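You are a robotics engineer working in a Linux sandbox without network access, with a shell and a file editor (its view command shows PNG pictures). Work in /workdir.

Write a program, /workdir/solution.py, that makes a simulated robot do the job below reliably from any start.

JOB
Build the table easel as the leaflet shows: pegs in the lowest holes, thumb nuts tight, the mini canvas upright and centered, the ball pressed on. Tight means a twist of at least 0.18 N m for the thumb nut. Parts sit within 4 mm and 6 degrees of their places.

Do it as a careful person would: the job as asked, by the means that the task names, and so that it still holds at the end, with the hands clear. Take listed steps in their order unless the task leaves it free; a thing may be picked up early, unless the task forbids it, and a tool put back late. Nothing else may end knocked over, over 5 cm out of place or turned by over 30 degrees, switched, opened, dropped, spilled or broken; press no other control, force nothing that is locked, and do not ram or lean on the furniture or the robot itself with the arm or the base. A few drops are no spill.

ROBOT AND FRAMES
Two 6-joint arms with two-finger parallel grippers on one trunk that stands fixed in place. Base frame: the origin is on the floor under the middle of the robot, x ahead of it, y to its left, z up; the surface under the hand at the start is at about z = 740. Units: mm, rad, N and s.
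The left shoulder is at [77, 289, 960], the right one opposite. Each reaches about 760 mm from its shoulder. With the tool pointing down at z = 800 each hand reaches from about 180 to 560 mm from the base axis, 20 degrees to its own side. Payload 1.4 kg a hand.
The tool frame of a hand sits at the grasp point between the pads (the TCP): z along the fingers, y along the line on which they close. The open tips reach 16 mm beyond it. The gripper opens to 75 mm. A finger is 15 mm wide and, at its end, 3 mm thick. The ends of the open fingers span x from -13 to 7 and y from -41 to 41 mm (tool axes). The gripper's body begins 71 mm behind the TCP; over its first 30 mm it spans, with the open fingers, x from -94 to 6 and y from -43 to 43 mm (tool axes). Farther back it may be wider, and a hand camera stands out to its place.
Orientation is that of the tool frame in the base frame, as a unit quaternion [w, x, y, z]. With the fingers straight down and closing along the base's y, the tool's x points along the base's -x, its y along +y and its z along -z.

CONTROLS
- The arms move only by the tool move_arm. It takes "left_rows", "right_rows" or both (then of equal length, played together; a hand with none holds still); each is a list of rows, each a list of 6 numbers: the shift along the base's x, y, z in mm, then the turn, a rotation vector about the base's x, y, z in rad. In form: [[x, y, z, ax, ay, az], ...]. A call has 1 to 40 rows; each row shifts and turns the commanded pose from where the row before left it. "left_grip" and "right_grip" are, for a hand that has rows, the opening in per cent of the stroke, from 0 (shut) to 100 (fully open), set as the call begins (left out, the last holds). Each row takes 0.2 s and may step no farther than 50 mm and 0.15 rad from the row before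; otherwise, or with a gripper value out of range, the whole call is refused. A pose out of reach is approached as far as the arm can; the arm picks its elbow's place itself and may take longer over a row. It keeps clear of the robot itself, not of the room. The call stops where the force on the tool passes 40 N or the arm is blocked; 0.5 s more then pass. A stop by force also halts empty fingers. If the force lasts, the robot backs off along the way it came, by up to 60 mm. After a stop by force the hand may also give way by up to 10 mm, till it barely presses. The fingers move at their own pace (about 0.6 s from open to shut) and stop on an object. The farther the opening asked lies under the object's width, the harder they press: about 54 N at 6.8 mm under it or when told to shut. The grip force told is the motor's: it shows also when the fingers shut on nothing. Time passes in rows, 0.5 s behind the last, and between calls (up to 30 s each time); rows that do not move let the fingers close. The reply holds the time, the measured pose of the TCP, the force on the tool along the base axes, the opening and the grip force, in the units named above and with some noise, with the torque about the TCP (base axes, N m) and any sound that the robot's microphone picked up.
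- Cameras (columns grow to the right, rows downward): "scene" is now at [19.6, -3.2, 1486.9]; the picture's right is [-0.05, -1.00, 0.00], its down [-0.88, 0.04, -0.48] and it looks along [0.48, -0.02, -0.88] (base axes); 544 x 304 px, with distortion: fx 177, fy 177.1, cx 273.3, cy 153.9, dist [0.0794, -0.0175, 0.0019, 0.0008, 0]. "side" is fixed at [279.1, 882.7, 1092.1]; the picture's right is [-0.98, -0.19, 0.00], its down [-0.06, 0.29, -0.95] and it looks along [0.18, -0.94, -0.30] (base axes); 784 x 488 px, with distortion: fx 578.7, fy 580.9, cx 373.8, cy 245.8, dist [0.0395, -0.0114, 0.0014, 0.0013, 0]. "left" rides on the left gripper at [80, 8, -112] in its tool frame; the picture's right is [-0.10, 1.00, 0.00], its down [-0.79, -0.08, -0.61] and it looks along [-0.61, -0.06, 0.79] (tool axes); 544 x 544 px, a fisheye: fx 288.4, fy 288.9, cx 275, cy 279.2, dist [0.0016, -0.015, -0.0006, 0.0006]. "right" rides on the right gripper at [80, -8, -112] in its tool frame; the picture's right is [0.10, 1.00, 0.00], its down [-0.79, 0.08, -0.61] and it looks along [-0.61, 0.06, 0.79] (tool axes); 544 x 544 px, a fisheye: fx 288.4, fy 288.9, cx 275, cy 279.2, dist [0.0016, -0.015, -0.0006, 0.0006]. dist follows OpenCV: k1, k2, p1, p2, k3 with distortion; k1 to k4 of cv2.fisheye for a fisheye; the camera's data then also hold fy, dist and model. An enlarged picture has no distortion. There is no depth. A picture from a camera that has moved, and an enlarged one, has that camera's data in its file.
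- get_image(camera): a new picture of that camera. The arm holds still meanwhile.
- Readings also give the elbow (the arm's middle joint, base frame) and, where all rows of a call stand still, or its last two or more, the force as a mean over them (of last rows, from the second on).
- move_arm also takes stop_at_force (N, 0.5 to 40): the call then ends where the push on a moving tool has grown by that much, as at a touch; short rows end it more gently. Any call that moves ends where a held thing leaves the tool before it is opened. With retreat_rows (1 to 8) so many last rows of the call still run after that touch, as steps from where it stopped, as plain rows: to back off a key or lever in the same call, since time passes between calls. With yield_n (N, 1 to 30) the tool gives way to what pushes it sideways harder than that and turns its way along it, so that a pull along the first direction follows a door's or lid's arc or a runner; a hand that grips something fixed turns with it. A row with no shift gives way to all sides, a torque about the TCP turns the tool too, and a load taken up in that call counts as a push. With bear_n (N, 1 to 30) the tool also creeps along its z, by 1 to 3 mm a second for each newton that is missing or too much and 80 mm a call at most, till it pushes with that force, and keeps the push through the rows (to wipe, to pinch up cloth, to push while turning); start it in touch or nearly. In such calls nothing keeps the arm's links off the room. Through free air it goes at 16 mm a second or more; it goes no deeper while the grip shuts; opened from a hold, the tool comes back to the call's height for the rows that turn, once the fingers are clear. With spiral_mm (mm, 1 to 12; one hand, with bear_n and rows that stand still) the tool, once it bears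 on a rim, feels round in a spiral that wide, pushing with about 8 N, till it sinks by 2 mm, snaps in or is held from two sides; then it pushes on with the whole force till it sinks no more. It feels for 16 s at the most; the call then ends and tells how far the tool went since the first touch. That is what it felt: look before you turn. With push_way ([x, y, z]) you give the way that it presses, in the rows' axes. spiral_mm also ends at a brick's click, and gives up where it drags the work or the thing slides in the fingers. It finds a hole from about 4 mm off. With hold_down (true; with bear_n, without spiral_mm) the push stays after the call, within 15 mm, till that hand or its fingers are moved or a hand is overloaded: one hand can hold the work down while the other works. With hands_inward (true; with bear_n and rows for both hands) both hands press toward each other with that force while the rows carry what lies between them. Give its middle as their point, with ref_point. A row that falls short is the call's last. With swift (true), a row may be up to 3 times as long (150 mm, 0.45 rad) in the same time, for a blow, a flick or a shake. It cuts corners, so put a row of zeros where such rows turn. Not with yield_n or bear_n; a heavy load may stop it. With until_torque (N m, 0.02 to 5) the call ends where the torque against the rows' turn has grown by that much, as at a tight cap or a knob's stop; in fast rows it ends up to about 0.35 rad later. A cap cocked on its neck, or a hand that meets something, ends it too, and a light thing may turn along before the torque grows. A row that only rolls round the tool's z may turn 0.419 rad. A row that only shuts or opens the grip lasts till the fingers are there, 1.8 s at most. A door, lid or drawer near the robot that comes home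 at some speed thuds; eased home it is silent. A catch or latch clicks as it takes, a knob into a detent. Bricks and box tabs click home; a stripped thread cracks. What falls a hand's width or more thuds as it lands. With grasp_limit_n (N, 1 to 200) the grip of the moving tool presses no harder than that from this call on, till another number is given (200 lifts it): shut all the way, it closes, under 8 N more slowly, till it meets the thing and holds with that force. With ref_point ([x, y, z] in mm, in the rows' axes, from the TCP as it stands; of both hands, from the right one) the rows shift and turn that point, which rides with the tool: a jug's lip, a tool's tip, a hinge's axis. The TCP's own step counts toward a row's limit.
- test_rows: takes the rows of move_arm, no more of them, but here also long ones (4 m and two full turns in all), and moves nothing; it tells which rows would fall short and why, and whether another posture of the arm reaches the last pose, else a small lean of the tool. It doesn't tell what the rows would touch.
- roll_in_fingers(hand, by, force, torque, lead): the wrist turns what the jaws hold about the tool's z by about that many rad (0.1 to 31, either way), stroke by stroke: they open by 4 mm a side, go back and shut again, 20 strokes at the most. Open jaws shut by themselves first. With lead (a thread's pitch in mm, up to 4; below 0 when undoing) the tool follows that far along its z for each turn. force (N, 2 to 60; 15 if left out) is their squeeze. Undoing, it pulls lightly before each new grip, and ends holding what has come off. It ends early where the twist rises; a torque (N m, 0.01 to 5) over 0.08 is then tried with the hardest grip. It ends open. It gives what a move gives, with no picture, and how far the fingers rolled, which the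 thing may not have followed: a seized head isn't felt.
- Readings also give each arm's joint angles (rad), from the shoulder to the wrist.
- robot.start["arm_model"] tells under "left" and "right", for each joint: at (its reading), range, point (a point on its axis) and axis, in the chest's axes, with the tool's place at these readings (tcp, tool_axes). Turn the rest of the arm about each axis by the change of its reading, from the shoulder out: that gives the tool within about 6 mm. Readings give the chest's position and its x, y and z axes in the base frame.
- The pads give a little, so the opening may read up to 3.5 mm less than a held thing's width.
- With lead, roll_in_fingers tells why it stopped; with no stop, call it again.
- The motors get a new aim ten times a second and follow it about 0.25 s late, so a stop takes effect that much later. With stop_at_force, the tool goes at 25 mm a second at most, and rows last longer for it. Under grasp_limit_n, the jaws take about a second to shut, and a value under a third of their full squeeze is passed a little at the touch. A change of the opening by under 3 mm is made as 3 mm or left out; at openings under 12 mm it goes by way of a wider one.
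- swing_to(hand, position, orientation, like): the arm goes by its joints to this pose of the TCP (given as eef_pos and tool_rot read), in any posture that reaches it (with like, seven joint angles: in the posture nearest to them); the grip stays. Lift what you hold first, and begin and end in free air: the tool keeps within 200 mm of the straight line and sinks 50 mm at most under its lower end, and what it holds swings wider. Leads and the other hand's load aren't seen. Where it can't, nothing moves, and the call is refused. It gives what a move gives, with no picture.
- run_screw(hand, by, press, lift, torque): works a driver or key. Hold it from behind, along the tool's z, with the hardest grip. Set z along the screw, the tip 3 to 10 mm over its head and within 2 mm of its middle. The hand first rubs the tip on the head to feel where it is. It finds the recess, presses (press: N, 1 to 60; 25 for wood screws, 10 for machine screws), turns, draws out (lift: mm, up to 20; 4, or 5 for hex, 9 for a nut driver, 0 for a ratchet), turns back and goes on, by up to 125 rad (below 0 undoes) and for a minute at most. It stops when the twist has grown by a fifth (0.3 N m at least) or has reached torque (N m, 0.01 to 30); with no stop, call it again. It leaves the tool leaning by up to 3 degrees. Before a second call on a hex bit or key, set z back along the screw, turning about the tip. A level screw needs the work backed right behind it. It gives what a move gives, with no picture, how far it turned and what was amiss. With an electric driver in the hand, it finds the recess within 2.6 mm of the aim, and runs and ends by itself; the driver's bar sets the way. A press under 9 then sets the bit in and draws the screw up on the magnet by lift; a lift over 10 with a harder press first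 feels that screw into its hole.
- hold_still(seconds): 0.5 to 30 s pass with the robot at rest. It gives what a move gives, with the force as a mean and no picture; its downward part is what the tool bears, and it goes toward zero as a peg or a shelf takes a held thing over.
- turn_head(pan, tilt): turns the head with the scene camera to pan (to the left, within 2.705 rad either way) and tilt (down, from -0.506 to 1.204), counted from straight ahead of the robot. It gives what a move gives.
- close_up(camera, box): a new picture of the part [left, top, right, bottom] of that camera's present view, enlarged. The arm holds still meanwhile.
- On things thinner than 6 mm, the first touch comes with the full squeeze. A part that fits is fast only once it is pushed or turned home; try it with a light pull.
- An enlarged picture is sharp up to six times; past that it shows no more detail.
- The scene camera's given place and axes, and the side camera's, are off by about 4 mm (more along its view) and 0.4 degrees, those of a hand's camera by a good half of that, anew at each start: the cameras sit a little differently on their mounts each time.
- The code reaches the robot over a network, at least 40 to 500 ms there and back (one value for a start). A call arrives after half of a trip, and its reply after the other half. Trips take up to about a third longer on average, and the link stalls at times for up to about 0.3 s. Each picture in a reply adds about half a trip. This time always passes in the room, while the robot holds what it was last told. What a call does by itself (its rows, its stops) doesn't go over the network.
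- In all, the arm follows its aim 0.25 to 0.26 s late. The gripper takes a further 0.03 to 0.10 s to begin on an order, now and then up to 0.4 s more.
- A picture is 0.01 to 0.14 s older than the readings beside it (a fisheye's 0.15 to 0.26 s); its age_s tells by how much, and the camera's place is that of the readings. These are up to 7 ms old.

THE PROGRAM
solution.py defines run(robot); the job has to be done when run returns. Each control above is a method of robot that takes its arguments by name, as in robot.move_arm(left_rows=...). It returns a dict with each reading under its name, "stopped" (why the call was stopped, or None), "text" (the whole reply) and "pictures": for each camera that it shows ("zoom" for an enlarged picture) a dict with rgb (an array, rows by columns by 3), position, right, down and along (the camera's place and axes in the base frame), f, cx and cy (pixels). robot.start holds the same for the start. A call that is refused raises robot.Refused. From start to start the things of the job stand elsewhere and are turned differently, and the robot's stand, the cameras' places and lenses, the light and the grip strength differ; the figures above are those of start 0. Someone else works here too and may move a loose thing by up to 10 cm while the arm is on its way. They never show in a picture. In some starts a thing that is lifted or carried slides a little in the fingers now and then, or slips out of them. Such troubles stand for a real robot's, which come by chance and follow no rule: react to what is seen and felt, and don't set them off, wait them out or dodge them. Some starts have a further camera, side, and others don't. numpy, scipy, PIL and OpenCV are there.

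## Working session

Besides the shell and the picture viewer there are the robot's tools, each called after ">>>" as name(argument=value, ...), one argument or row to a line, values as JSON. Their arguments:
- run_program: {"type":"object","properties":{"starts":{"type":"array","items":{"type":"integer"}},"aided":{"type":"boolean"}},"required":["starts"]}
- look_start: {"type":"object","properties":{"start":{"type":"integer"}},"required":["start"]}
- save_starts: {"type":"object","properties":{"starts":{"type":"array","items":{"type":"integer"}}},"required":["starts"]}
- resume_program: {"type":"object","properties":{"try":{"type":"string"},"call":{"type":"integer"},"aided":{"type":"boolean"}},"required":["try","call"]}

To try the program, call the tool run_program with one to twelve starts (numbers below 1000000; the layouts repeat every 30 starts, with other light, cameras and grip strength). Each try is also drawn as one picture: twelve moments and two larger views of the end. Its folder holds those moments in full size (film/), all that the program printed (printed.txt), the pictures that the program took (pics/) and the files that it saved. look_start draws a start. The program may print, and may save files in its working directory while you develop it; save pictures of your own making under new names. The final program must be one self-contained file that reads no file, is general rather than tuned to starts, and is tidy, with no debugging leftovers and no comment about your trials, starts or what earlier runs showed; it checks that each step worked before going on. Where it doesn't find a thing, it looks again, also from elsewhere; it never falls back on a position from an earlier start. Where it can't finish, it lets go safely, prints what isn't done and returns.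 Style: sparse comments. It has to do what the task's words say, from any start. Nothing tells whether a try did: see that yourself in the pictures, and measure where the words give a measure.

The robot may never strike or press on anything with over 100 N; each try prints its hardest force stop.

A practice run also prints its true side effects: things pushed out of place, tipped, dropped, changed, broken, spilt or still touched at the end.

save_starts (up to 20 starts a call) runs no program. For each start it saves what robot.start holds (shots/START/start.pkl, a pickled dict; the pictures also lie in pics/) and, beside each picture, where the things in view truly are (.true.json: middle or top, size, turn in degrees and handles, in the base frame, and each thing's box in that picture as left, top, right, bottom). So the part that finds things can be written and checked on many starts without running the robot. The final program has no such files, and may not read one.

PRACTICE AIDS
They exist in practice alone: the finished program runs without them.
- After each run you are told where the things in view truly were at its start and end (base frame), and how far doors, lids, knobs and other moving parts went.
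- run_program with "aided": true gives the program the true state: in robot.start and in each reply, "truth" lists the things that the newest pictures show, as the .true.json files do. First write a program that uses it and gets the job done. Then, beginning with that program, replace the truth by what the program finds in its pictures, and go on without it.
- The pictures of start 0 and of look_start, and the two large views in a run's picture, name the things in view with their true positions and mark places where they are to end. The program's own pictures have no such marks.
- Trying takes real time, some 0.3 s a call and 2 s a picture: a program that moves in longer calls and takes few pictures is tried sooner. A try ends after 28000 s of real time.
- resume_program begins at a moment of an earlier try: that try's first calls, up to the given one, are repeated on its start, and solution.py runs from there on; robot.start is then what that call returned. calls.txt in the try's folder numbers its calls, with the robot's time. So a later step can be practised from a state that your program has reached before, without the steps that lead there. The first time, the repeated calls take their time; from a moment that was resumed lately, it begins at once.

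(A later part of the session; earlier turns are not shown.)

```bash
cd /workdir && cat src/k_handle.py src/m_site.py
```

```text
# ---------------------------------------------------------------- taking and putting down

NEVER = 1e3
HOVER = 50.0


def strain(value, ample, least):
    """A cost that grows as a margin shrinks from ample to least."""
    return np.where(value < least, NEVER, 4 * (np.maximum(0, ample - value) / (ample - least)) ** 2)


def skew_of(coming, shut):
    return np.arccos(np.clip((coming[..., :3, 1] * shut[..., :3, 1]).sum(-1), -1, 1))


def opening(coming, shut, width):
    return np.minimum(75.0, width + 15 + 8 * np.round(5 * skew_of(coming, shut)))


class Plan:
    def __init__(self, cost, arm, coming, shut, width, goal):
        self.cost, self.arm, self.coming, self.shut, self.width, self.goal = cost, arm, coming, shut, width, goal
        self.gap = float(opening(coming, shut, width))


class Handler(Surveyor):
    def reach_cost(self, arm, T):
        """The cost of runs of tool poses (last axis but two) for the arm's joints."""
        q, room = arm.joints(T)
        jump = np.abs(np.diff(q, axis=-2)).max((-1, -2)) > 0.9
        return strain(room.min(-1), 0.25, 0.03) + NEVER * jump

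    def room_cost(self, arm, T, gaps, bodies, least=1):
        """The cost of runs of tool poses for what they pass close to."""
        cost = np.zeros(len(T))
        for gap in np.unique(gaps):
            runs = T[gaps == gap]
            flat = runs.reshape(-1, 4, 4)
            clear = np.minimum(hand_gaps(flat, gap, bodies + [PLATFORM], 5),
                               Space(arm, None, bodies, gap).limbs(arm.joints(flat)[0]) + 4)
            cost[gaps == gap] = strain(clear.reshape(len(runs), -1).min(1), 7, least)
        return cost

    def approach(self, T):
        """Tool poses on the way down to grips T."""
        away = -0.6 * T[..., :3, 2] + 0.4 * EZ
        return np.stack([moved(T, away * s) for s in (0, 20, HOVER)], -3)

    def pick_costs(self, arm, thing, coming, gaps, cost, bodies=None):
        """What grips cost for taking a part; those that can't beat the best found count as impossible."""
        T, found = thing.world(), np.full(len(cost), NEVER)
        runs = self.approach(T @ coming)
        cost = cost + self.reach_cost(arm, runs)
        for failed in self.failed_grips:
            d = gap_between(failed, runs[:, 0])
            cost += 5 * ((norm(d[:, :3], axis=1) < 25) & (norm(d[:, 3:], axis=1) < 0.4))
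        bodies = [t for t in bodies or self.things if t is not thing] + self.fixtures
        order = np.argsort(cost)[:(cost < NEVER).sum()]
        for k in np.split(order, range(120, len(order), 120)):
            if not k.size or found.min() < cost[k[0]] + 1:
                break
            found[k] = cost[k] + self.room_cost(arm, runs[k], gaps[k], bodies)
            wide = gaps[k].min() if thing.kind == "base" else 75
            found[k] += strain(hand_gaps(runs[k, 0], wide, [Node(T, shape=thing.shape)], NEVER), 4, 0)
            for step, beyond in ((1, 20), (2, HOVER)):
                sight_line = np.linspace(arm.lens.T[:3, 3], beyond * EZ, 16)
                found[k] += 7 * (cloud_gaps(sight_line, np.zeros(16), runs[k, step], bodies + [PLATFORM]) < 2)
        return found

    def taking_cost(self, thing, bodies=None):
        coming, shut, width, dislike = grips_for(thing, True)
        return min(self.pick_costs(arm, thing, coming, opening(coming, shut, width), dislike, bodies).min()
                   for arm in self.arms)

    def spots(self, thing, T=None):
        """Free places on the table and how cramped they are, with the part lying as it does now or as at T."""
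        T = thing.world() if T is None else T
        T = moved(T, -apply(T, thing.shape.centre) * (1, 1, 0))
        bodies = [t for t in self.things if t is not thing] + self.fixtures + self.reserved
        spots, clear = np.zeros((0, 4, 4)), np.zeros(0)
        for _ in range(12):
            places = self.rng.uniform((self.edge + 30, -450, 0), (600, 560, 2 * math.pi), (600, 3))
            more = np.array([shift(x, y) @ turn(EZ, a) @ T for x, y, a in places])
            covered = apply(more, CLOUDS[thing.kind][::4])
            border = np.minimum(covered[..., :2].min(1) - (self.edge, self.ends[0]), self.ends[1] - covered[..., 1:2].max(1))
            more = more[border.min(1) > (70 if thing.kind in ("peg", "ball") else 10)]
            gaps = part_gaps(thing.kind, more, bodies, table=False)
            spots, clear = np.concatenate([spots, more[gaps > 10]]), np.r_[clear, gaps[gaps > 10]]
            if len(spots) > 200:
                break
        if not len(spots):
            raise Trouble(f"there is no room to put the {thing.kind} down")
        return spots, strain(clear, FAR, 10) / 2

    def look_at(self, arm, thing, reach, either_way=False):
        """Finds a lying part exactly; with either_way it may also lie end for end."""
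        T, centre = thing.world(), middle(thing)
        view = arm.snap(centre + (thing.shape.radius + reach + 8) * OCTAHEDRON)
        rivals = [T, shift(*centre) @ turn(EZ, math.pi) @ shift(*-centre) @ T][:1 + either_way]
        likeness = []
        for rival in rivals + [None]:
            if rival is None:
                best = int(np.argmax(likeness))
                if best == len(rivals) - 1:
                    break
            arm.loosen()
            start = rivals[best] if rival is None else rival
            thing.put(start, play=lying_play(start, reach / 3, reach * 15 / thing.shape.radius + 1))
            self.fit(arm, [view], [thing], reach, 2)
            fit = self.fit(arm, [view], [thing], 4, 2)
            likeness.append(fit.likeness(thing) + 0.02 * (rival is T))
        log("look", thing.kind, round(fit.quality(thing), 2), np.round(likeness, 2), thing.play @ thing.x / MM_DEG, arm.tool.play @ arm.tool.x / MM_DEG)
        if fit.quality(thing) < 0.55:
            show(fit, [view])
            thing.put(T).doubted = True
            raise Trouble(f"the {thing.kind} isn't where it was")
        fit.keep(thing)
        arm.learn(fit)
        if best:
            raise Trouble(f"the {thing.kind} lies the other way round")

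    def check_hold(self, arm):
        """Finds how the part sits in the fingers."""
        thing = arm.held
        if arm.gap > 2:
            view = arm.snap(apply(arm.T, (10, 0, 10) + min(thing.shape.radius + 25, 110) * OCTAHEDRON))
            arm.tool.loosen()
            for slip in (2, 7, 16):
                self.hold(arm, thing, inv(thing.T), slip)
                self.fit(arm, [view], [thing], 3 * slip, 2)
                fit = self.fit(arm, [view], [thing], 3, 2)
                log("hold", thing.kind, round(fit.quality(thing), 2), thing.play @ thing.x / MM_DEG, arm.gap)
                if fit.quality(thing) > 0.72 - 0.012 * slip:
                    fit.keep(thing)
                    return
            show(fit, [view])
            thing.x[:] = 0
        raise Trouble(f"the {thing.kind} isn't in the fingers as it should be")

    def hold(self, arm, thing, shut, slip=2.0):
        """Hangs the part on the tool; the pads leave it little play across themselves."""
        spread = (slip, 0.4, slip, 1.2, 1.5 * slip, 1.2) * MM_DEG
        thing.put(inv(shut), arm.tool).loosen(np.kron(np.eye(2), shut[:3, :3]) * spread, apply(shut, (0, 0, PAD)))
        arm.held = thing

    def pick(self, thing, plan):
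        arm = plan.arm
        self.park(self.other(arm))
        self.failed_grips.append(thing.world() @ plan.coming)
        self.go(arm, arm.joints(self.approach(thing.world() @ plan.coming)[-1])[0], plan.gap)
        self.look_at(arm, thing, 14, thing.kind in ("mast", "upright", "ledge", "clamp", "peg"))
        arm.slide(self.approach(thing.world() @ plan.coming)[1], trust=0.4)
        self.look_at(arm, thing, 5)
        arm.slide(thing.world() @ plan.coming, 6, stop_at_force=14)
        log("at grip", gap_between(thing.world() @ plan.coming, arm.T) / MM_DEG, arm.stopped, arm.force)
        if norm(gap_between(thing.world() @ plan.coming, arm.T)[:3]) > 7:
            raise Trouble(f"the fingers don't get down to the {thing.kind}")
        thing.taken_from = thing.world()
        if thing.kind == "canvas":
            self.unrack(thing, plan)
        else:
            self.close_on(thing, plan)
            arm.slide(moved(arm.T, 22 * EZ), 8)
        self.check_hold(arm)
        self.failed_grips.pop()

    def close_on(self, thing, plan):
        arm = plan.arm
        arm.set_gap(0)
        log("shut", arm.gap, plan.width, arm.force)
        if abs(arm.gap + 1 - plan.width) > 3.5:
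            arm.set_gap(plan.gap)
            raise Trouble(f"the fingers missed the {thing.kind}")
        self.hold(arm, thing, plan.shut)

    def unrack(self, thing, plan):
        """Tips the canvas flat between the pads, and draws it near enough to lift it straight out of its holder."""
        def first_in_reach(poses, rise):
            runs = np.array([[P @ shift(z=z) @ plan.shut for z in (0, rise)] for P in poses])
            return poses[np.minimum(arm.joints(runs)[1].min(1), 0.1).argmax()]

        arm, T, far = plan.arm, thing.world(), np.sign(plan.coming[1, 2].round(2))
        holder, edge = self.of_kind("holder")[0], shift(0, -35 * far, -6)
        tipped = first_in_reach([T @ edge @ turn(EX, far * a * DEG) @ inv(edge) for a in range(30)], 0)
        drawn = first_in_reach([T @ shift(y=-far * s) for s in range(0, 160, 4)], 42)
        log("UNRACK", far, gap_between(T, tipped) / MM_DEG, gap_between(T, drawn)[:3])
        arm.slide(tipped @ plan.shut, 6)
        self.close_on(thing, plan)
        if self.holder_home is None:
            self.holder_home = holder.world()
        holder.put(drawn @ inv(T) @ holder.world())
        for step in (shift(0, -6 * far, 2), shift(z=2), shift(z=42)):
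            arm.slide(drawn @ step @ plan.shut, 6, trust=0)

    def lane(self):
        """The strip of table over which the canvas may have to be drawn."""
        T = self.of_kind("holder")[0].world()
        y = min(apply(inv(T), [arm.links(arm.q)[0][0] for arm in self.arms]), key=norm)[1]
        return Node(T, shape=Shape(GREY).box((-118, 118), (0, np.sign(y) * max(45, abs(y) - 475)), (0, 60)).done())

    def restore_holder(self):
        """Pushes the canvas holder back to where it stood, with the tips of the open fingers."""
        holder, home = self.of_kind("holder")[0], self.holder_home
        for _ in range(3):
            d = gap_between(holder.world(), home)
            log("HOLDER", d / MM_DEG)
            if norm(d[:2]) < 22 and abs(d[5]) < 15 * DEG:
                return
            way = np.sign(d[:3] @ home[:3, 1]) * EY
            tips = np.array([frame(-41 * way + 14 * EZ, rot(np.cross(way, EZ) * a * DEG) @ -EZ, k * EX) @ shift(z=-16)
                             for a in (20, 30, 40, 48) for k in (-1, 1)])
            above = shift(*(40 * EZ - 15 * way))
            runs = np.stack([T @ tips for T in (holder.world() @ above, *line(holder.world() @ shift(*-12 * way), home, 3))], 1)
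            bodies = [t for t in self.things if t is not holder] + self.fixtures
            costs = [self.reach_cost(arm, runs) + self.room_cost(arm, runs, np.full(len(runs), 70), bodies)
                     + strain(hand_gaps(runs[:, 1], 70, [holder]), 14, 3) for arm in self.arms]
            a, g = np.unravel_index(np.argmin(costs), np.shape(costs))
            arm = self.arms[a]
            if costs[a][g] >= NEVER:
                break
            self.park(self.other(arm))
            self.go(arm, arm.joints(runs[g, 0])[0], 70)
            self.look_at(arm, holder, 25)
            arm.slide(holder.world() @ shift(*-12 * way) @ tips[g], 8)
            arm.slide(home @ tips[g], 6, stop_at_force=18)
            holder.put(arm.T @ inv(tips[g]) @ shift(*-way * 2))
            holder.put(shift(*holder.T[:2, 3], TABLE) @ turn(EZ, yaw_of(holder.T)))
            arm.slide(holder.world() @ above @ tips[g], 8)
            self.look_at(arm, holder, 15)
        raise Trouble("the canvas holder isn't back in its place")

    def withdraw(self, arm):
        """Backs the hand out in a straight line, as far as it takes to have room."""
        space, steps, best = self.space(arm), np.arange(0, 161, 8.0), (-NEVER, None)
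        ways = [-arm.T[:3, 2], EZ, EZ - arm.T[:3, 2], *(self.rng.normal(size=(24, 3)) - arm.T[:3, 2])]
        for i, way in enumerate(map(unit, ways)):
            if i > 2 and best[0] > 12:
                break
            run = np.array([moved(arm.T, way * s) for s in steps])
            q, room = arm.joints(run)
            clear = space.gaps(q)
            fine = np.cumprod((room > 0.02) & (clear > min(2, clear[0] - 1))).astype(bool)
            merit = np.where(fine, np.minimum(clear, 22) - steps / 40 + np.minimum(steps, 32) / 8, -NEVER)
            best = max(best, (merit.max(), run[merit.argmax()]), key=lambda b: b[0])
        if best[1] is not None:
            arm.slide(best[1], 8)

    def let_go(self, arm, parent=None):
        """Takes the strain off the arm, and opens in two steps so that nothing is sent rolling."""
        thing, T, width = arm.held, arm.held.world(), arm.gap
        arm.slide(arm.T, rest=0, trust=0)
        for more in (5, 13):
            arm.set_gap(min(75, width + more))
        arm.held = None
        return thing.put(T if parent is None else inv(parent.world()) @ T, parent)

    def put_down(self, arm, T):
        thing = arm.held
        self.go(arm, arm.joints(moved(T, 25 * EZ) @ inv(thing.local()))[0])
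        self.check_hold(arm)
        arm.slide(moved(T, 6 * EZ) @ inv(thing.local()), rest=0, trust=0.4)
        arm.slide(moved(T, -1 * EZ) @ inv(thing.local()), 3, stop_at_force=12, trust=0)
        log("put", arm.stopped, arm.force, gap_between(T, thing.world()) / MM_DEG)
        self.let_go(arm).put(T, play=lying_play(T, 3, 3))
        self.withdraw(arm)

    def transfer_plan(self, thing, spots, spot_costs, rough=True):
        """The best grip that takes a part from where it lies to one of the spots."""
        coming, shut, width, dislike = grips_for(thing, rough)
        bodies, plans = [t for t in self.things if t is not thing] + self.fixtures, []
        for arm in self.arms:
            runs = self.approach(spots[:, None] @ shut)
            there = self.reach_cost(arm, runs) + spot_costs[:, None]
            here = self.pick_costs(arm, thing, coming, opening(coming, shut, width), dislike + there.min(0)) - there.min(0)
            total = here + there
            s, g = np.unravel_index(np.argsort(total, axis=None)[:150], total.shape)
            s, g = s[total[s, g] < NEVER / 2], g[total[s, g] < NEVER / 2]
            cost = total[s, g] + self.room_cost(arm, runs[s, g], np.minimum(75, width[g] + 13), bodies)
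            plans += [Plan(c, arm, coming[j], shut[j], width[j], spots[i]) for c, i, j in zip(cost, s, g) if c < NEVER]
        return min(plans, key=lambda p: p.cost, default=None)

    def seat_costs(self, arm, seat, thing, shut, width, beam, least=1):
        """For each grip, the cost of the best of the seat's poses, and that pose."""
        runs = beam @ seat.ways[None] @ shut[:, None, None]
        cost = self.reach_cost(arm, runs)
        g, p = np.nonzero(cost < NEVER)
        bodies = [t for t in self.things if t is not thing] + self.fixtures
        cost[g, p] += self.room_cost(arm, runs[g, p], np.minimum(75, width[g] + 10), bodies, least)
        return cost.min(1), seat.poses[cost.argmin(1)]


# ---------------------------------------------------------------- choosing where the easel is built

STAGING = 2.0
YARD = Shape(GREY).box((-125, 125), (-107, 107), (0, 60)).done()


def built_before(seat, T):
    """Stand-ins for the easel on a base at T as it is when the seat's turn comes."""
    return [Node(T, shape=SHAPES["base"])] + [Node(T @ BEAM @ s.poses[0], shape=SHAPES[s.kind])
                                              for s in SEATS[:SEATS.index(seat)]]


class Planner(Fastener):
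    def menu(self, seat):
        """Runs of tool poses (base's axes) that seat a part clear of the easel, their openings, and costs by arm."""
        thing, on_table = self.of_kind(seat.kind)[-seat.side], shift(0, 0, TABLE)
        coming, shut, width, dislike = grips_for(thing, seat.kind == "canvas")
        taking = np.array([self.pick_costs(a, thing, coming, opening(coming, shut, width), dislike) for a in self.arms])
        if seat.kind != "canvas":
            taking = np.minimum(taking, dislike + STAGING)
        runs = (BEAM @ seat.ways[None] @ shut[:, None, None]).reshape(-1, *seat.ways.shape[1:])
        grip = np.repeat(np.arange(len(shut)), len(seat.poses))
        _, first, which = np.unique(runs[:, 0].reshape(-1, 16).round(2) + 0.0, True, True, axis=0)
        cost = np.full((2, len(first)), NEVER)
        for row, values in zip(cost, taking):
            np.minimum.at(row, which.ravel(), values[grip])
        runs, gaps = runs[first], np.minimum(75, width[grip[first]] + 10)
        keep = np.flatnonzero((cost.min(0) < NEVER) & (runs[:, 0, 2, 2] < 0.3))
        keep = keep[np.argsort(cost.min(0)[keep] + self.rng.uniform(0, 2, len(keep)))[:600]]
        for gap in np.unique(gaps[keep]):
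            k = keep[gaps[keep] == gap]
            clear = hand_gaps((on_table @ runs[k]).reshape(-1, 4, 4), gap, built_before(seat, on_table), 5)
            cost[:, k] += strain(clear.reshape(len(k), -1).min(1), 7, 1)
        keep = keep[cost.min(0)[keep] < NEVER][:220]
        return runs[keep], gaps[keep], cost[:, keep]

    def movables(self):
        return [t for t in self.things if t.kind in GRIPS and t.kind not in ("base", "canvas") and t.parent is None]

    def clear(self, area):
        for thing in self.movables():
            if part_gaps(thing.kind, thing.world()[None], [area], False)[0] < 0:
                self.clear_away(thing)

    def hemmed_in(self, thing):
        """Whether the easel, once it has grown, would keep the hands from a part."""
        seat = [s for s in SEATS if s.kind == thing.kind][-1]
        later = self.taking_cost(thing, [t for t in self.things if t.kind != "base"] + built_before(seat, self.site))
        return later > 8 and later > self.taking_cost(thing) + 4

    def sites(self):
        """Poses of the base from which every part can be seated, and their costs."""
        grid = [(x, y, a) for x in np.arange(self.edge + 100, 560, 20) for y in np.arange(-200, 241, 25)
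                for a in np.arange(24) * 15 * DEG]
        T = np.array([shift(x, y, TABLE) @ turn(EZ, a) for x, y, a in grid] + [self.base().world()])
        T = T[apply(T, CLOUDS["base"])[..., 0].min(1) > self.edge + 3]
        fixed = [t for t in self.things if t.kind in ("holder", "block", "canvas")] + self.fixtures
        cost = strain(part_gaps("base", T, fixed + [self.lane()], False), 40, 10)
        for thing in self.movables():
            own = apply(np.linalg.inv(T), apply(thing.world(), CLOUDS[thing.kind][::3]))
            cost += 1.2 * (np.abs(own[..., :2]) < YARD.high[:2]).all(2).any(1)
        menus = {seat: self.menu(seat) for seat in SEATS}
        for seat in sorted(SEATS, key=lambda s: len(menus[s][0])):
            T, cost = T[cost < NEVER], cost[cost < NEVER]
            runs, _, extra = menus[seat]
            ends = T[:, None, None] @ runs[:, [0, -1]]
            cost += np.min([(self.reach_cost(a, ends) + e).min(1, initial=NEVER) for a, e in zip(self.arms, extra)], 0)
        best = np.argsort(cost)[:40]
        T, cost = T[best], cost[best]
        for i in np.flatnonzero(cost < NEVER):
            for seat, (runs, gaps, extra) in menus.items():
                free, hindered = [], []
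                for arm, e in zip(self.arms, extra):
                    plain = self.reach_cost(arm, T[i] @ runs) + e
                    k = np.argsort(plain)[:12]
                    poses = (T[i] @ runs[k]).reshape(-1, 4, 4)
                    limbs = Space(arm, None, built_before(seat, T[i]) + fixed, 0).limbs(arm.joints(poses)[0]) + 4
                    clear = np.minimum(limbs, hand_gaps(poses, gaps[k].max(), fixed + [PLATFORM], NEVER))
                    free.append(plain.min())
                    hindered.append((plain[k] + strain(clear.reshape(len(k), -1).min(1), 20, 4)).min())
                cost[i] += min(hindered) - min(free)
        return T[cost < NEVER], cost[cost < NEVER]

    def carry(self, thing, plan):
        if plan is None:
            raise Trouble(f"the {thing.kind} can't be moved")
        self.pick(thing, plan)
        self.put_down(plan.arm, plan.goal)

    def clear_away(self, thing):
        spots, crowding = self.spots(thing)
        near = norm(apply(spots, [thing.shape.centre])[:, 0, :2] - self.site[:2, 3], axis=1)
        cost = crowding + np.maximum(0, 260 - near) / 50
        best = np.argsort(cost)[:60]
        self.carry(thing, self.transfer_plan(thing, spots[best], cost[best]))

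    def make_site(self):
        """Clears the place chosen for the easel and sets the base down there."""
        base = self.base()
        if self.site is None:
            T, cost = self.sites()
            if not len(T):
                raise Trouble("there is no place to build the easel")
            self.site = T[np.argmin(cost - 1.5 * np.isclose(T, base.world()).all((1, 2)))]
            self.reserved = [Node(self.site, shape=YARD), self.lane()]
            log("SITE", self.site[:3, 3], yaw_of(self.site) / DEG, cost.min())
        self.clear(self.reserved[0])
        for thing in self.movables():
            if self.hemmed_in(thing):
                log("HEMMED", thing.kind)
                self.clear_away(thing)
        for _ in range(4):
            d = gap_between(base.world(), self.site)
            if norm(d[:2]) < 14 and abs(d[5]) < 6 * DEG:
                return
            plan = self.transfer_plan(base, self.site[None], np.zeros(1))
            log("BASE", plan and (plan.arm.hand, plan.cost))
            if plan is None or plan.cost > 12:
                spots = np.array([moved(self.site @ turn(EZ, a * 20 * DEG), (x, y, 0)) for a in range(18)
                                  for x in (0, 40) for y in (-60, 0, 60)])
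                spots = spots[apply(spots, CLOUDS["base"])[..., 0].min(1) > self.edge]
                cost = strain(part_gaps("base", spots, [t for t in self.things if t is not base], False), 25, 8)
                halfway = self.transfer_plan(base, spots, cost + np.abs(gap_between(spots, self.site)[:, 5]))
                log("HALFWAY", halfway and (halfway.arm.hand, halfway.cost))
                plan = halfway if plan is None or halfway and halfway.cost + 5 < plan.cost else plan
            self.carry(base, plan)
            self.look_at(plan.arm, base, 10)
        raise Trouble("the base can't be brought to its place")
```

```bash
cd /workdir && cat src/l_mate.py src/l_nut.py
```

```text
# ---------------------------------------------------------------- putting parts together

RIVALS = (0, 3, 6, 9, 12)


class Fitter(Handler):
    def __init__(self, robot):
        super().__init__(robot)
        self.seated, self.fastened, self.eye, self.site, self.at_seat = {}, set(), None, None, None

    def beam(self):
        return self.base().world() @ BEAM

    def guide(self, seat):
        """The beam's frame as the parts that carry this seat hand it on."""
        def via(kind, side=0):
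            host = next(s for s in self.seated if s.kind == kind and s.side == side)
            return self.seated[host].world() @ inv(host.poses[0])

        beam = self.beam()
        if seat.kind == "peg":
            return via("upright", seat.side)
        if seat.kind == "nut":
            T = via("upright", seat.side)
            return T @ shift(z=apply(inv(T) @ via("rail"), seat.lead)[2] - seat.lead[2])
        if seat.kind in ("ledge", "rail"):
            a, b = (apply(via("upright", i), (x, 0, 135)) for i, x in enumerate((-SOCKET_X, SOCKET_X)))
            up = unit((a + b) / 2 - beam[:3, 3])
            return frame((a + b) / 2 - 135 * up, up, np.cross(up, b - a))
        if seat.kind == "mast":
            return frame(beam[:3, 3], apply(via("rail"), (0, 0, 135)) - beam[:3, 3], beam[:3, 1])
        if seat.kind == "canvas":
            return moved(beam, apply(via("ledge"), seat.lead) - apply(beam, seat.lead))
        return beam if seat.kind == "upright" else via("mast")

    def tool_at(self, arm, seat, P, height, aside=np.zeros(3)):
        return self.guide(seat) @ moved(P, seat.out * height + aside) @ inv(arm.held.local())

    def offset(self, thing, seat, P):
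        """How far the part's leading point is from its seat, and the part's turn, in the beam's axes."""
        now = inv(self.guide(seat)) @ thing.world() @ inv(P)
        return np.r_[apply(now, seat.lead) - seat.lead, rotvec(now[:3, :3])]

    def height(self, seat):
        return self.offset(self.seated[seat], seat, seat.poses[0])[:3] @ seat.out

    def settle(self, seat, height=None):
        """Hangs a seated part on the base with the play of its joint; a given height is only a guess."""
        thing, base, P = self.seated[seat], self.base(), seat.poses[0]
        play, d = np.array(seat.play, float), np.kron(np.eye(2), P[:3, :3].T) @ self.offset(thing, seat, P)
        if height is not None:
            play[2], d[2] = 3, 0
        thing.put(inv(base.world()) @ self.guide(seat) @ moved(P, seat.out * (height or 0)), base)
        thing.loosen(play, apply(inv(P), seat.lead))
        thing.x = np.clip(d[play > 0] / (play * MM_DEG)[play > 0], -3, 3)

    def find_vantage(self, eye, space, spot, line_of_sight, groups, screens, limbs, span):
        """Brings a hand's camera to where it sees each group of parts around a spot, across a line of sight."""
        q = self.viewpoints(eye, spot, 4000, 190, 330, 0.5)
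        if not len(q):
            return False
        C = eye.links(q)[2] @ eye.lens.T
        rays = spot - C[:, :3, 3]
        far = norm(rays, axis=1)
        merit = norm(np.cross(rays, line_of_sight), axis=1) / far - far / 600 - 0.05 * np.abs(q - eye.q).max(1)
        order = np.argsort(-merit)[:400]
        order = order[space.gaps(q[order]) > 28][:60]
        marks = [np.vstack([apply(T, CLOUDS[kind]) for kind, T in group]) for group in groups]
        marks = [m[np.argsort(np.maximum(norm(m - spot, axis=1), 2 * span * self.rng.uniform(size=len(m))))[:50]]
                 for m in marks]
        for i in order:
            own_fingers = Node(C[i] @ inv(eye.lens.T), shape=eye.fingers.shape)
            shares = [seen_share(C[i], m, screens + [own_fingers], limbs) for m in marks]
            merit[i] += 4 * min(0.4, *shares) + sum(shares) / 2
        for i in sorted(order, key=lambda i: -merit[i])[:4]:
            corners = self.space(eye).route(q[i], 22, 150)
            if corners:
                eye.follow(corners)
                log("eye", len(q), len(order), round(merit[i], 2), round(far[i]), rays[i] / far[i], line_of_sight)
                return True
        return False

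    def easel(self):
        return [self.base(), *self.seated.values()]

    def post_eye(self, arm, seat, P, height):
        """Lets the other hand's camera watch the joint from aside."""
        eye, thing = self.other(arm), arm.held
        spot = apply(self.guide(seat), seat.lead + seat.out * height)
        tools = np.array([self.tool_at(arm, seat, P, h) for h in np.linspace(0, seat.travel + 20, 4)])
        at_work = self.tool_at(arm, seat, P, height + 4)
        stand_ins = [Node(T @ thing.local(), shape=thing.shape) for T in (*tools, at_work)]
        others = [t for t in self.things if t is not thing]
        space = Space(eye, arm, others + stand_ins + self.fixtures, eye.gap, other_q=arm.joints(tools)[0])
        groups = [[(thing.kind, stand_ins[-1].T)], [(t.kind, t.world()) for t in self.easel()]]
        screens = others + stand_ins[-1:] + [Node(at_work, shape=s) for s in (arm.fingers.shape, HAND_BODY)]
        limbs = limb_balls(arm, *arm.links(arm.joints(at_work[None])[0])[:2])[0]
        line_of_sight = unit(spot - (at_work @ arm.lens.T)[:3, 3])
        found = self.find_vantage(eye, space, spot, line_of_sight, groups, screens, limbs, seat.span)
        self.eye = eye if found else None

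    def dismiss_eye(self):
        if self.eye:
            self.park(self.eye)
        self.eye = None

    def watch(self, arm, seat, thing, height, reach, rivals=()):
        """Measures the part against the easel with the hands' cameras; rivals are other heights that it may be at."""
        def refit(guess):
            self.settle(seat, guess)
            return self.fit(arm, views, targets, 3, 2)

        spot, arms = apply(self.guide(seat), seat.lead + seat.out * height), [a for a in (arm, self.eye) if a]
        wanted = np.vstack([spot + max(62, seat.span + 5) * OCTAHEDRON, middle(thing) + max(20, seat.span) * OCTAHEDRON])
        views, base = [a.snap(wanted) for a in arms], self.base()
        before = [(t, t.local()) for t in self.easel()]
        base.put(base.local(), play=lying_play(base.local(), reach / 3, reach / 6))
        for s, t in self.seated.items():
            self.settle(s, self.height(s) if t is thing else None)
        if thing is arm.held:
            self.hold(arm, thing, inv(thing.local()), reach / 6)
            if seat.kind == "canvas" and self.eye:
                thing.loosen(np.c_[thing.play, reach / 2 * np.eye(6)[0]], thing.pivot)
        targets = list(dict.fromkeys([thing, *self.easel()]))
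        fit = self.fit(arm, views, targets, reach)
        if rivals:
            guesses = [self.height(seat)] + [h for h in rivals if abs(h - self.height(seat)) > 2]
            likeness = [refit(h).likeness(thing) for h in guesses]
            log("   rivals", np.array(guesses), np.array(likeness))
            fit = refit(guesses[np.argmax(likeness)])
        good = fit.quality(thing) > 0.4 and max(fit.quality(t) for t in targets if t is not thing) > 0.5
        log("   watch", seat.kind, [(t.kind, round(float(fit.quality(t)), 2)) for t in targets], [a.tool.play @ a.tool.x / MM_DEG for a in arms])
        show(fit, views)
        if good:
            for t in targets:
                fit.keep(t)
            for a in arms:
                a.learn(fit, False)
            return fit.quality(thing)
        for node in fit.nodes:
            node.x[:] = 0
        for t, T in before:
            t.put(T, t.parent)
        return 0.0

    def sight(self, arm, seat, P, height, reach=5.0, aside=0):
        """How far the held part is beside its way in, and how far out from its seat."""
        if arm.gap < 2:
            raise Trouble(f"the {seat.kind} has slipped from the fingers")
        if not (self.watch(arm, seat, arm.held, height, reach) or self.watch(arm, seat, arm.held, height, 3 * reach)):
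            raise Trouble(f"the {seat.kind} can't be made out at the easel")
        d = self.offset(arm.held, seat, P)
        log(" sight", d / MM_DEG, "at", height, arm.force)
        out = d[:3] @ seat.out
        swing = SOCKET_X * abs(d[5]) if seat.kind in ("ledge", "rail") else 0
        return norm(d[:3] - out * seat.out - aside) + swing, out

    def stir(self, arm, seat, P, height, aside, radius):
        """Circles the hand while it presses the part toward that height."""
        u, v = np.eye(3)[seat.out == 0]
        arm.trace([self.tool_at(arm, seat, P, height, aside + radius * math.sin(a / 4) * (math.cos(a) * u + math.sin(a) * v))
                   for a in np.linspace(0, 4 * math.pi, 23)], trust=0)

    def thread(self, arm, seat, P, mouth):
        """Gets the held part's leading end into a mouth; the run-up takes the slack out of the joints."""
        aside, way = np.zeros(3), self.guide(seat)[:3, :3] @ seat.out
        for attempt in range(5):
            for height in (12, 8, 4.5):
                arm.slide(self.tool_at(arm, seat, P, mouth + height, aside), 5, 1, trust=0.6, stop_at_force=22)
                if arm.stopped and self.sight(arm, seat, P, mouth, 7)[1] > mouth + height + 10:
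                    raise Trouble(f"the {seat.kind} sticks on its way")
            for height in (3, 2.2, 1.5):
                if self.sight(arm, seat, P, mouth, 5, aside)[0] < seat.capture * (1.2 - height / 5):
                    break
                arm.slide(self.tool_at(arm, seat, P, mouth + height, aside), 5, 1, trust=0.6)
            arm.slide(self.tool_at(arm, seat, P, mouth - 4, aside), 3, 1, trust=0.5, pushing=way)
            if self.sight(arm, seat, P, mouth, 7)[1] < mouth - 2:
                return
            log("STIR")
            self.stir(arm, seat, P, mouth - 5, aside, seat.capture + 1.5)
            if self.sight(arm, seat, P, mouth, 7)[1] < mouth - 2:
                return
            log("MISS")
            arm.slide(self.tool_at(arm, seat, P, mouth + 17), 5, 0, trust=0)
            aside = unit(np.cross(seat.out, self.rng.normal(size=3))) * 0.35 * attempt
        raise Trouble(f"the {seat.kind} doesn't go in")

    def send_home(self, arm, seat, P):
        """Pushes the part in by short steps that keep the hand on its line, and stirs it where it jams."""
        way, d = self.guide(seat)[:3, :3] @ seat.out, self.offset(arm.held, seat, P)[:3]
        out = d @ seat.out
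        aside = (d - out * seat.out) * (seat.play[0] < 0.5)
        for height in np.linspace(out, -1.5, int(np.clip(out / 5, 0, 5)) + 2)[1:]:
            arm.slide(self.tool_at(arm, seat, P, height, aside), 4, 1, trust=0.6, pushing=way, stop_at_force=22)
            if arm.stopped:
                break
        for beyond in (3, 5, 7):
            if self.sight(arm, seat, P, 8, 7)[1] > 1.3:
                log("JAM")
                self.stir(arm, seat, P, -beyond, aside, beyond / 2 + 0.5)
            elif seat.kind == "canvas" and abs(self.offset(arm.held, seat, P)[0]) > 1.2:
                arm.slide(self.tool_at(arm, seat, P, 0), 3, trust=0.6, pushing=way)
            else:
                return

    def find_seated(self, arm, seat, rivals=()):
        """Measures a part that has been put in, and tells how well it was seen."""
        thing = self.seated[seat]
        quality = self.watch(arm, seat, thing, 10, 6, rivals) or self.watch(arm, seat, thing, 10, 16, rivals)
        if not quality:
            thing.doubted = True
            raise Trouble(f"the {thing.kind} isn't to be seen in its place")
        log(" seated", self.offset(thing, seat, seat.poses[0]) / MM_DEG)
        return quality

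    def inspect(self, seat):
        """Looks at a seated part from aside, with whichever hand gets a good view."""
        thing, spot = self.seated[seat], apply(self.guide(seat), seat.lead + 10 * seat.out)
        groups = [[(thing.kind, thing.world())], [(t.kind, t.world()) for t in self.easel() if t is not thing]]
        for arm in sorted(self.arms, key=lambda a: norm(a.T[:3, 3] - spot)):
            self.park(self.other(arm))
            if self.find_vantage(arm, self.space(arm), spot, self.guide(seat)[:3, :3] @ seat.out, groups, self.things,
                                 np.zeros((0, 3)), seat.span):
                if max(self.watch(arm, seat, thing, 10, reach, RIVALS) for reach in (12, 5)) > 0.6:
                    log(" inspected", seat.kind, self.offset(thing, seat, seat.poses[0]) / MM_DEG)
                    return True
        return False

    def release(self, arm, seat, P):
        thing = arm.held
        self.let_go(arm, self.base())
        thing.put(thing.local() @ inv(P) @ seat.poses[0], self.base())
        self.seated[seat] = thing

    def grip_table(self, seat, thing, rough):
        """The part's grips, and for each arm what they cost at the seat, with the pose to seat it in."""
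        coming, shut, width, dislike = grips_for(thing, rough)
        firm, which = np.unique(np.c_[shut.reshape(-1, 16), width].round(4), axis=0, return_inverse=True)
        which = which.ravel()
        for arm in self.arms:
            cost, goals = self.seat_costs(arm, seat, thing, firm[:, :16].reshape(-1, 4, 4), firm[:, 16], self.beam())
            yield arm, coming, shut, width, cost[which] + dislike, goals[which]

    def racked(self, thing):
        return thing.kind == "canvas" and norm(thing.world()[:3, 3] - self.of_kind("holder")[0].world()[:3, 3]) < 30

    def direct_plan(self, seat, thing):
        plans = []
        for arm, coming, shut, width, cost, goals in self.grip_table(seat, thing, self.racked(thing)):
            cost = self.pick_costs(arm, thing, coming, opening(coming, shut, width), cost)
            i = cost.argmin()
            plans.append(Plan(cost[i], arm, coming[i], shut[i], width[i], goals[i]))
        return min(plans, key=lambda p: p.cost)

    def staged_plan(self, seat, thing):
        """Moves the part to a spot from which it can be seated."""
        spots, crowding = self.spots(thing)
        onward = np.full(len(spots), NEVER)
        for arm, coming, shut, width, cost, _ in self.grip_table(seat, thing, False):
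            g = np.argsort(cost)[:30]
            total = cost[g] + self.reach_cost(arm, self.approach(spots[:, None] @ coming[g]))
            s = np.argsort(total.min(1))[:120]
            best = g[total[s].argmin(1)]
            bodies = [t for t in self.things if t is not thing] + self.fixtures
            room = self.room_cost(arm, self.approach(spots[s] @ coming[best]), np.minimum(75, width[best] + 15), bodies)
            onward[s] = np.minimum(onward[s], total[s].min(1) + room)
        good = np.argsort(onward + crowding)[:60]
        return self.transfer_plan(thing, spots[good], (onward + crowding)[good])

    def loose(self, kind):
        return [t for t in self.of_kind(kind) if t.parent is None]

    def fetch(self, seat):
        """Takes a part for the seat in a grip that can seat it, laying it elsewhere first if need be."""
        for moves in range(4):
            loose = self.loose(seat.kind)
            if not loose:
                raise Trouble(f"the {seat.kind} can't be found")
            plan, thing = min(((self.direct_plan(seat, t), t) for t in loose), key=lambda p: p[0].cost)
            log("DIRECT", seat.kind, plan.arm.hand, round(plan.cost, 2), plan.shut[:3].round(2).tolist())
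            if plan.cost > 4 + 3 * moves and not self.racked(thing):
                staged = [(self.staged_plan(seat, t), t) for t in loose]
                first, part = min(staged, key=lambda p: p[0].cost if p[0] else NEVER)
                log("STAGED", first and (first.arm.hand, round(first.cost, 2), first.goal[:3, 3]))
                if first and first.cost + 2 + 3 * moves < plan.cost:
                    self.pick(part, first)
                    self.put_down(first.arm, first.goal)
                    continue
            if plan.cost >= NEVER:
                break
            self.pick(thing, plan)
            return plan.arm
        raise Trouble(f"no grip gets the {seat.kind} to its place")


def seen_share(C, points, bodies, limbs):
    """The share of the points that a camera at C has in plain view."""
    own = apply(inv(C), points)
    depth = norm(own, axis=1)
    rays, balls = own / depth[:, None], apply(inv(C), limbs)
    along = np.clip(rays @ balls.T, 0, depth[:, None])
    hidden = (norm(rays[:, None] * along[..., None] - balls, axis=-1) < LIMB_RADII[:len(limbs)]).any(1)
    return ((first_hit(bodies, C, rays)[0] > depth - 2) & ~hidden & (rays[:, 2] > 0.65)).mean()


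# ---------------------------------------------------------------- the thumb nuts and the ball

NOTCH = 7.5 * DEG
KNOB_PITCHES = np.arange(-6, 7) * NOTCH
KNOB_GRIPS = np.array([frame((0, 0, 13), rot(EY * a) @ -EZ, EY) @ shift(z=-PAD) for a in KNOB_PITCHES])
KNOB_GAP, TWIST = 37.0, 0.28


class Fastener(Fitter):
    def knob_frame(self, seat):
        return pose(self.seated[seat].world()[:3, 3], self.beam()[:3, :3])

    def stroke_plan(self, seat, wanted):
        """The arm, the grip and the angle of the longest stroke round a knob's axis, up to the notches wanted."""
        grips = np.array([turn(EZ, -a * NOTCH) for a in range(48)]) @ KNOB_GRIPS[:, None]
        T = self.knob_frame(seat) @ grips
        runs = np.stack([T, T @ shift(z=-30)], 2)
        bodies = [t for t in self.things if t is not self.seated[seat]] + self.fixtures
        plans = []
        for arm in self.arms:
            q, room = arm.joints(runs)
            ok = (room > (0.12, 0.05)).all(-1) & (np.abs(q - np.roll(q, 1, 1)).max((2, 3)) < 0.35)
            ok[ok] = self.room_cost(arm, runs[ok], np.full(ok.sum(), KNOB_GAP + 3), bodies) < 3
            notches = np.cumprod([np.roll(ok, -k, 1) for k in range(wanted + 1)], 0).sum(0) - 1
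            merit = notches - 2 * np.abs(KNOB_PITCHES + 2 * NOTCH)[:, None] + np.clip(room[..., 0], 0, 0.5)
            best = np.unravel_index(merit.argmax(), merit.shape)
            plans.append((merit[best], arm, grips[best], notches[best] * NOTCH))
        return max(plans, key=lambda p: p[0])[1:]

    def straddle(self, seat, wanted):
        """Sets open fingers round a knob that has been put on."""
        arm, grip, span = self.stroke_plan(seat, wanted)
        log("STROKE", arm.hand, span / DEG)
        if span < min(2, wanted - 1) * NOTCH:
            raise Trouble(f"no hand can work the {seat.kind}")
        self.park(self.other(arm))
        self.go(arm, arm.joints(self.knob_frame(seat) @ grip @ shift(z=-30))[0], KNOB_GAP + 3)
        for back in (12, 0):
            self.find_seated(arm, seat)
            arm.slide(self.knob_frame(seat) @ grip @ shift(z=-back), 6, trust=0.4)
        return arm, grip, span

    def wind(self, arm, seat, grip, angle, pace=NOTCH, **options):
        """Swings the hand round the stud to that angle from the start of its stroke."""
        W = self.knob_frame(seat) @ shift(z=-1)
        now = 1.5 - wrap(yaw_of(inv(W) @ arm.T @ inv(grip)) + 1.5)
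        angles = np.linspace(now, angle, int(abs(angle - now) / pace) + 2)[1:]
        return arm.trace([W @ turn(EZ, -a) @ grip for a in angles], 1, 3, **options)

    def tighten(self, seat):
        """Runs the nut down in long strokes, then makes it tight in a slow one that stops at the twist."""
        arm, grip, span = self.straddle(seat, 21)
        turned, unseen, snug = 0.0, 0.0, False
        while turned < 60:
            angle, pace, stop = (min(span, 26 * DEG), 1.5 * DEG, TWIST) if snug else (span, NOTCH, TWIST / 2)
            reply = self.wind(arm, seat, grip, angle, pace, gap=0, trust=0, until_torque=stop)
            twist = np.dot(reply[arm.hand + "_wrist_torque"], self.beam()[:3, 2])
            met, gripped = "torque" in (arm.stopped or ""), 21 < arm.gap < 28
            log("  stroke", snug, met, round(twist, 2), arm.gap, arm.force)
            if not gripped or arm.stopped and not met:
                raise Trouble("the fingers lost the nut")
            tight, snug = snug and (met or twist > TWIST + 0.04), met or twist > 0.2
            self.wind(arm, seat, grip, 0, gap=KNOB_GAP, trust=0.3)
            turned, unseen = turned + angle, unseen + angle
            if unseen > 7 or snug:
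                unseen = 0.0
                self.find_seated(arm, seat, RIVALS[:3] if tight else ())
                if tight and self.height(seat) < 2.2:
                    self.fastened.add(seat)
                    return self.withdraw(arm)
        raise Trouble("the nut doesn't get tight")

    def press(self, seat):
        """Pushes the ball till it snaps on, keeping the hand on the mast's line as the arm bends."""
        arm = self.straddle(seat, 1)[0]
        for most in (18, 26, 33):
            arm.set_gap(0)
            T, way, depth, snapped = arm.T, self.guide(seat)[:3, 2], 0, False
            while 21 < arm.gap < 28 and depth < 50 and not (snapped or arm.stopped or arm.force @ way > most):
                depth += 2
                snapped = "snap" in arm.trace([moved(T, -way * depth)], trust=0.8, pushing=way)["text"]
                log("  press", depth, arm.force, snapped)
            if not arm.stopped:
                arm.trace(line(moved(T, -way * depth), moved(T, -way), 5), trust=0)
            arm.set_gap(KNOB_GAP)
            if snapped:
                self.fastened.add(seat)
                return self.withdraw(arm)
            self.find_seated(arm, seat)
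            arm.slide(T, 3, trust=1)
        raise Trouble("the ball doesn't snap on")
```

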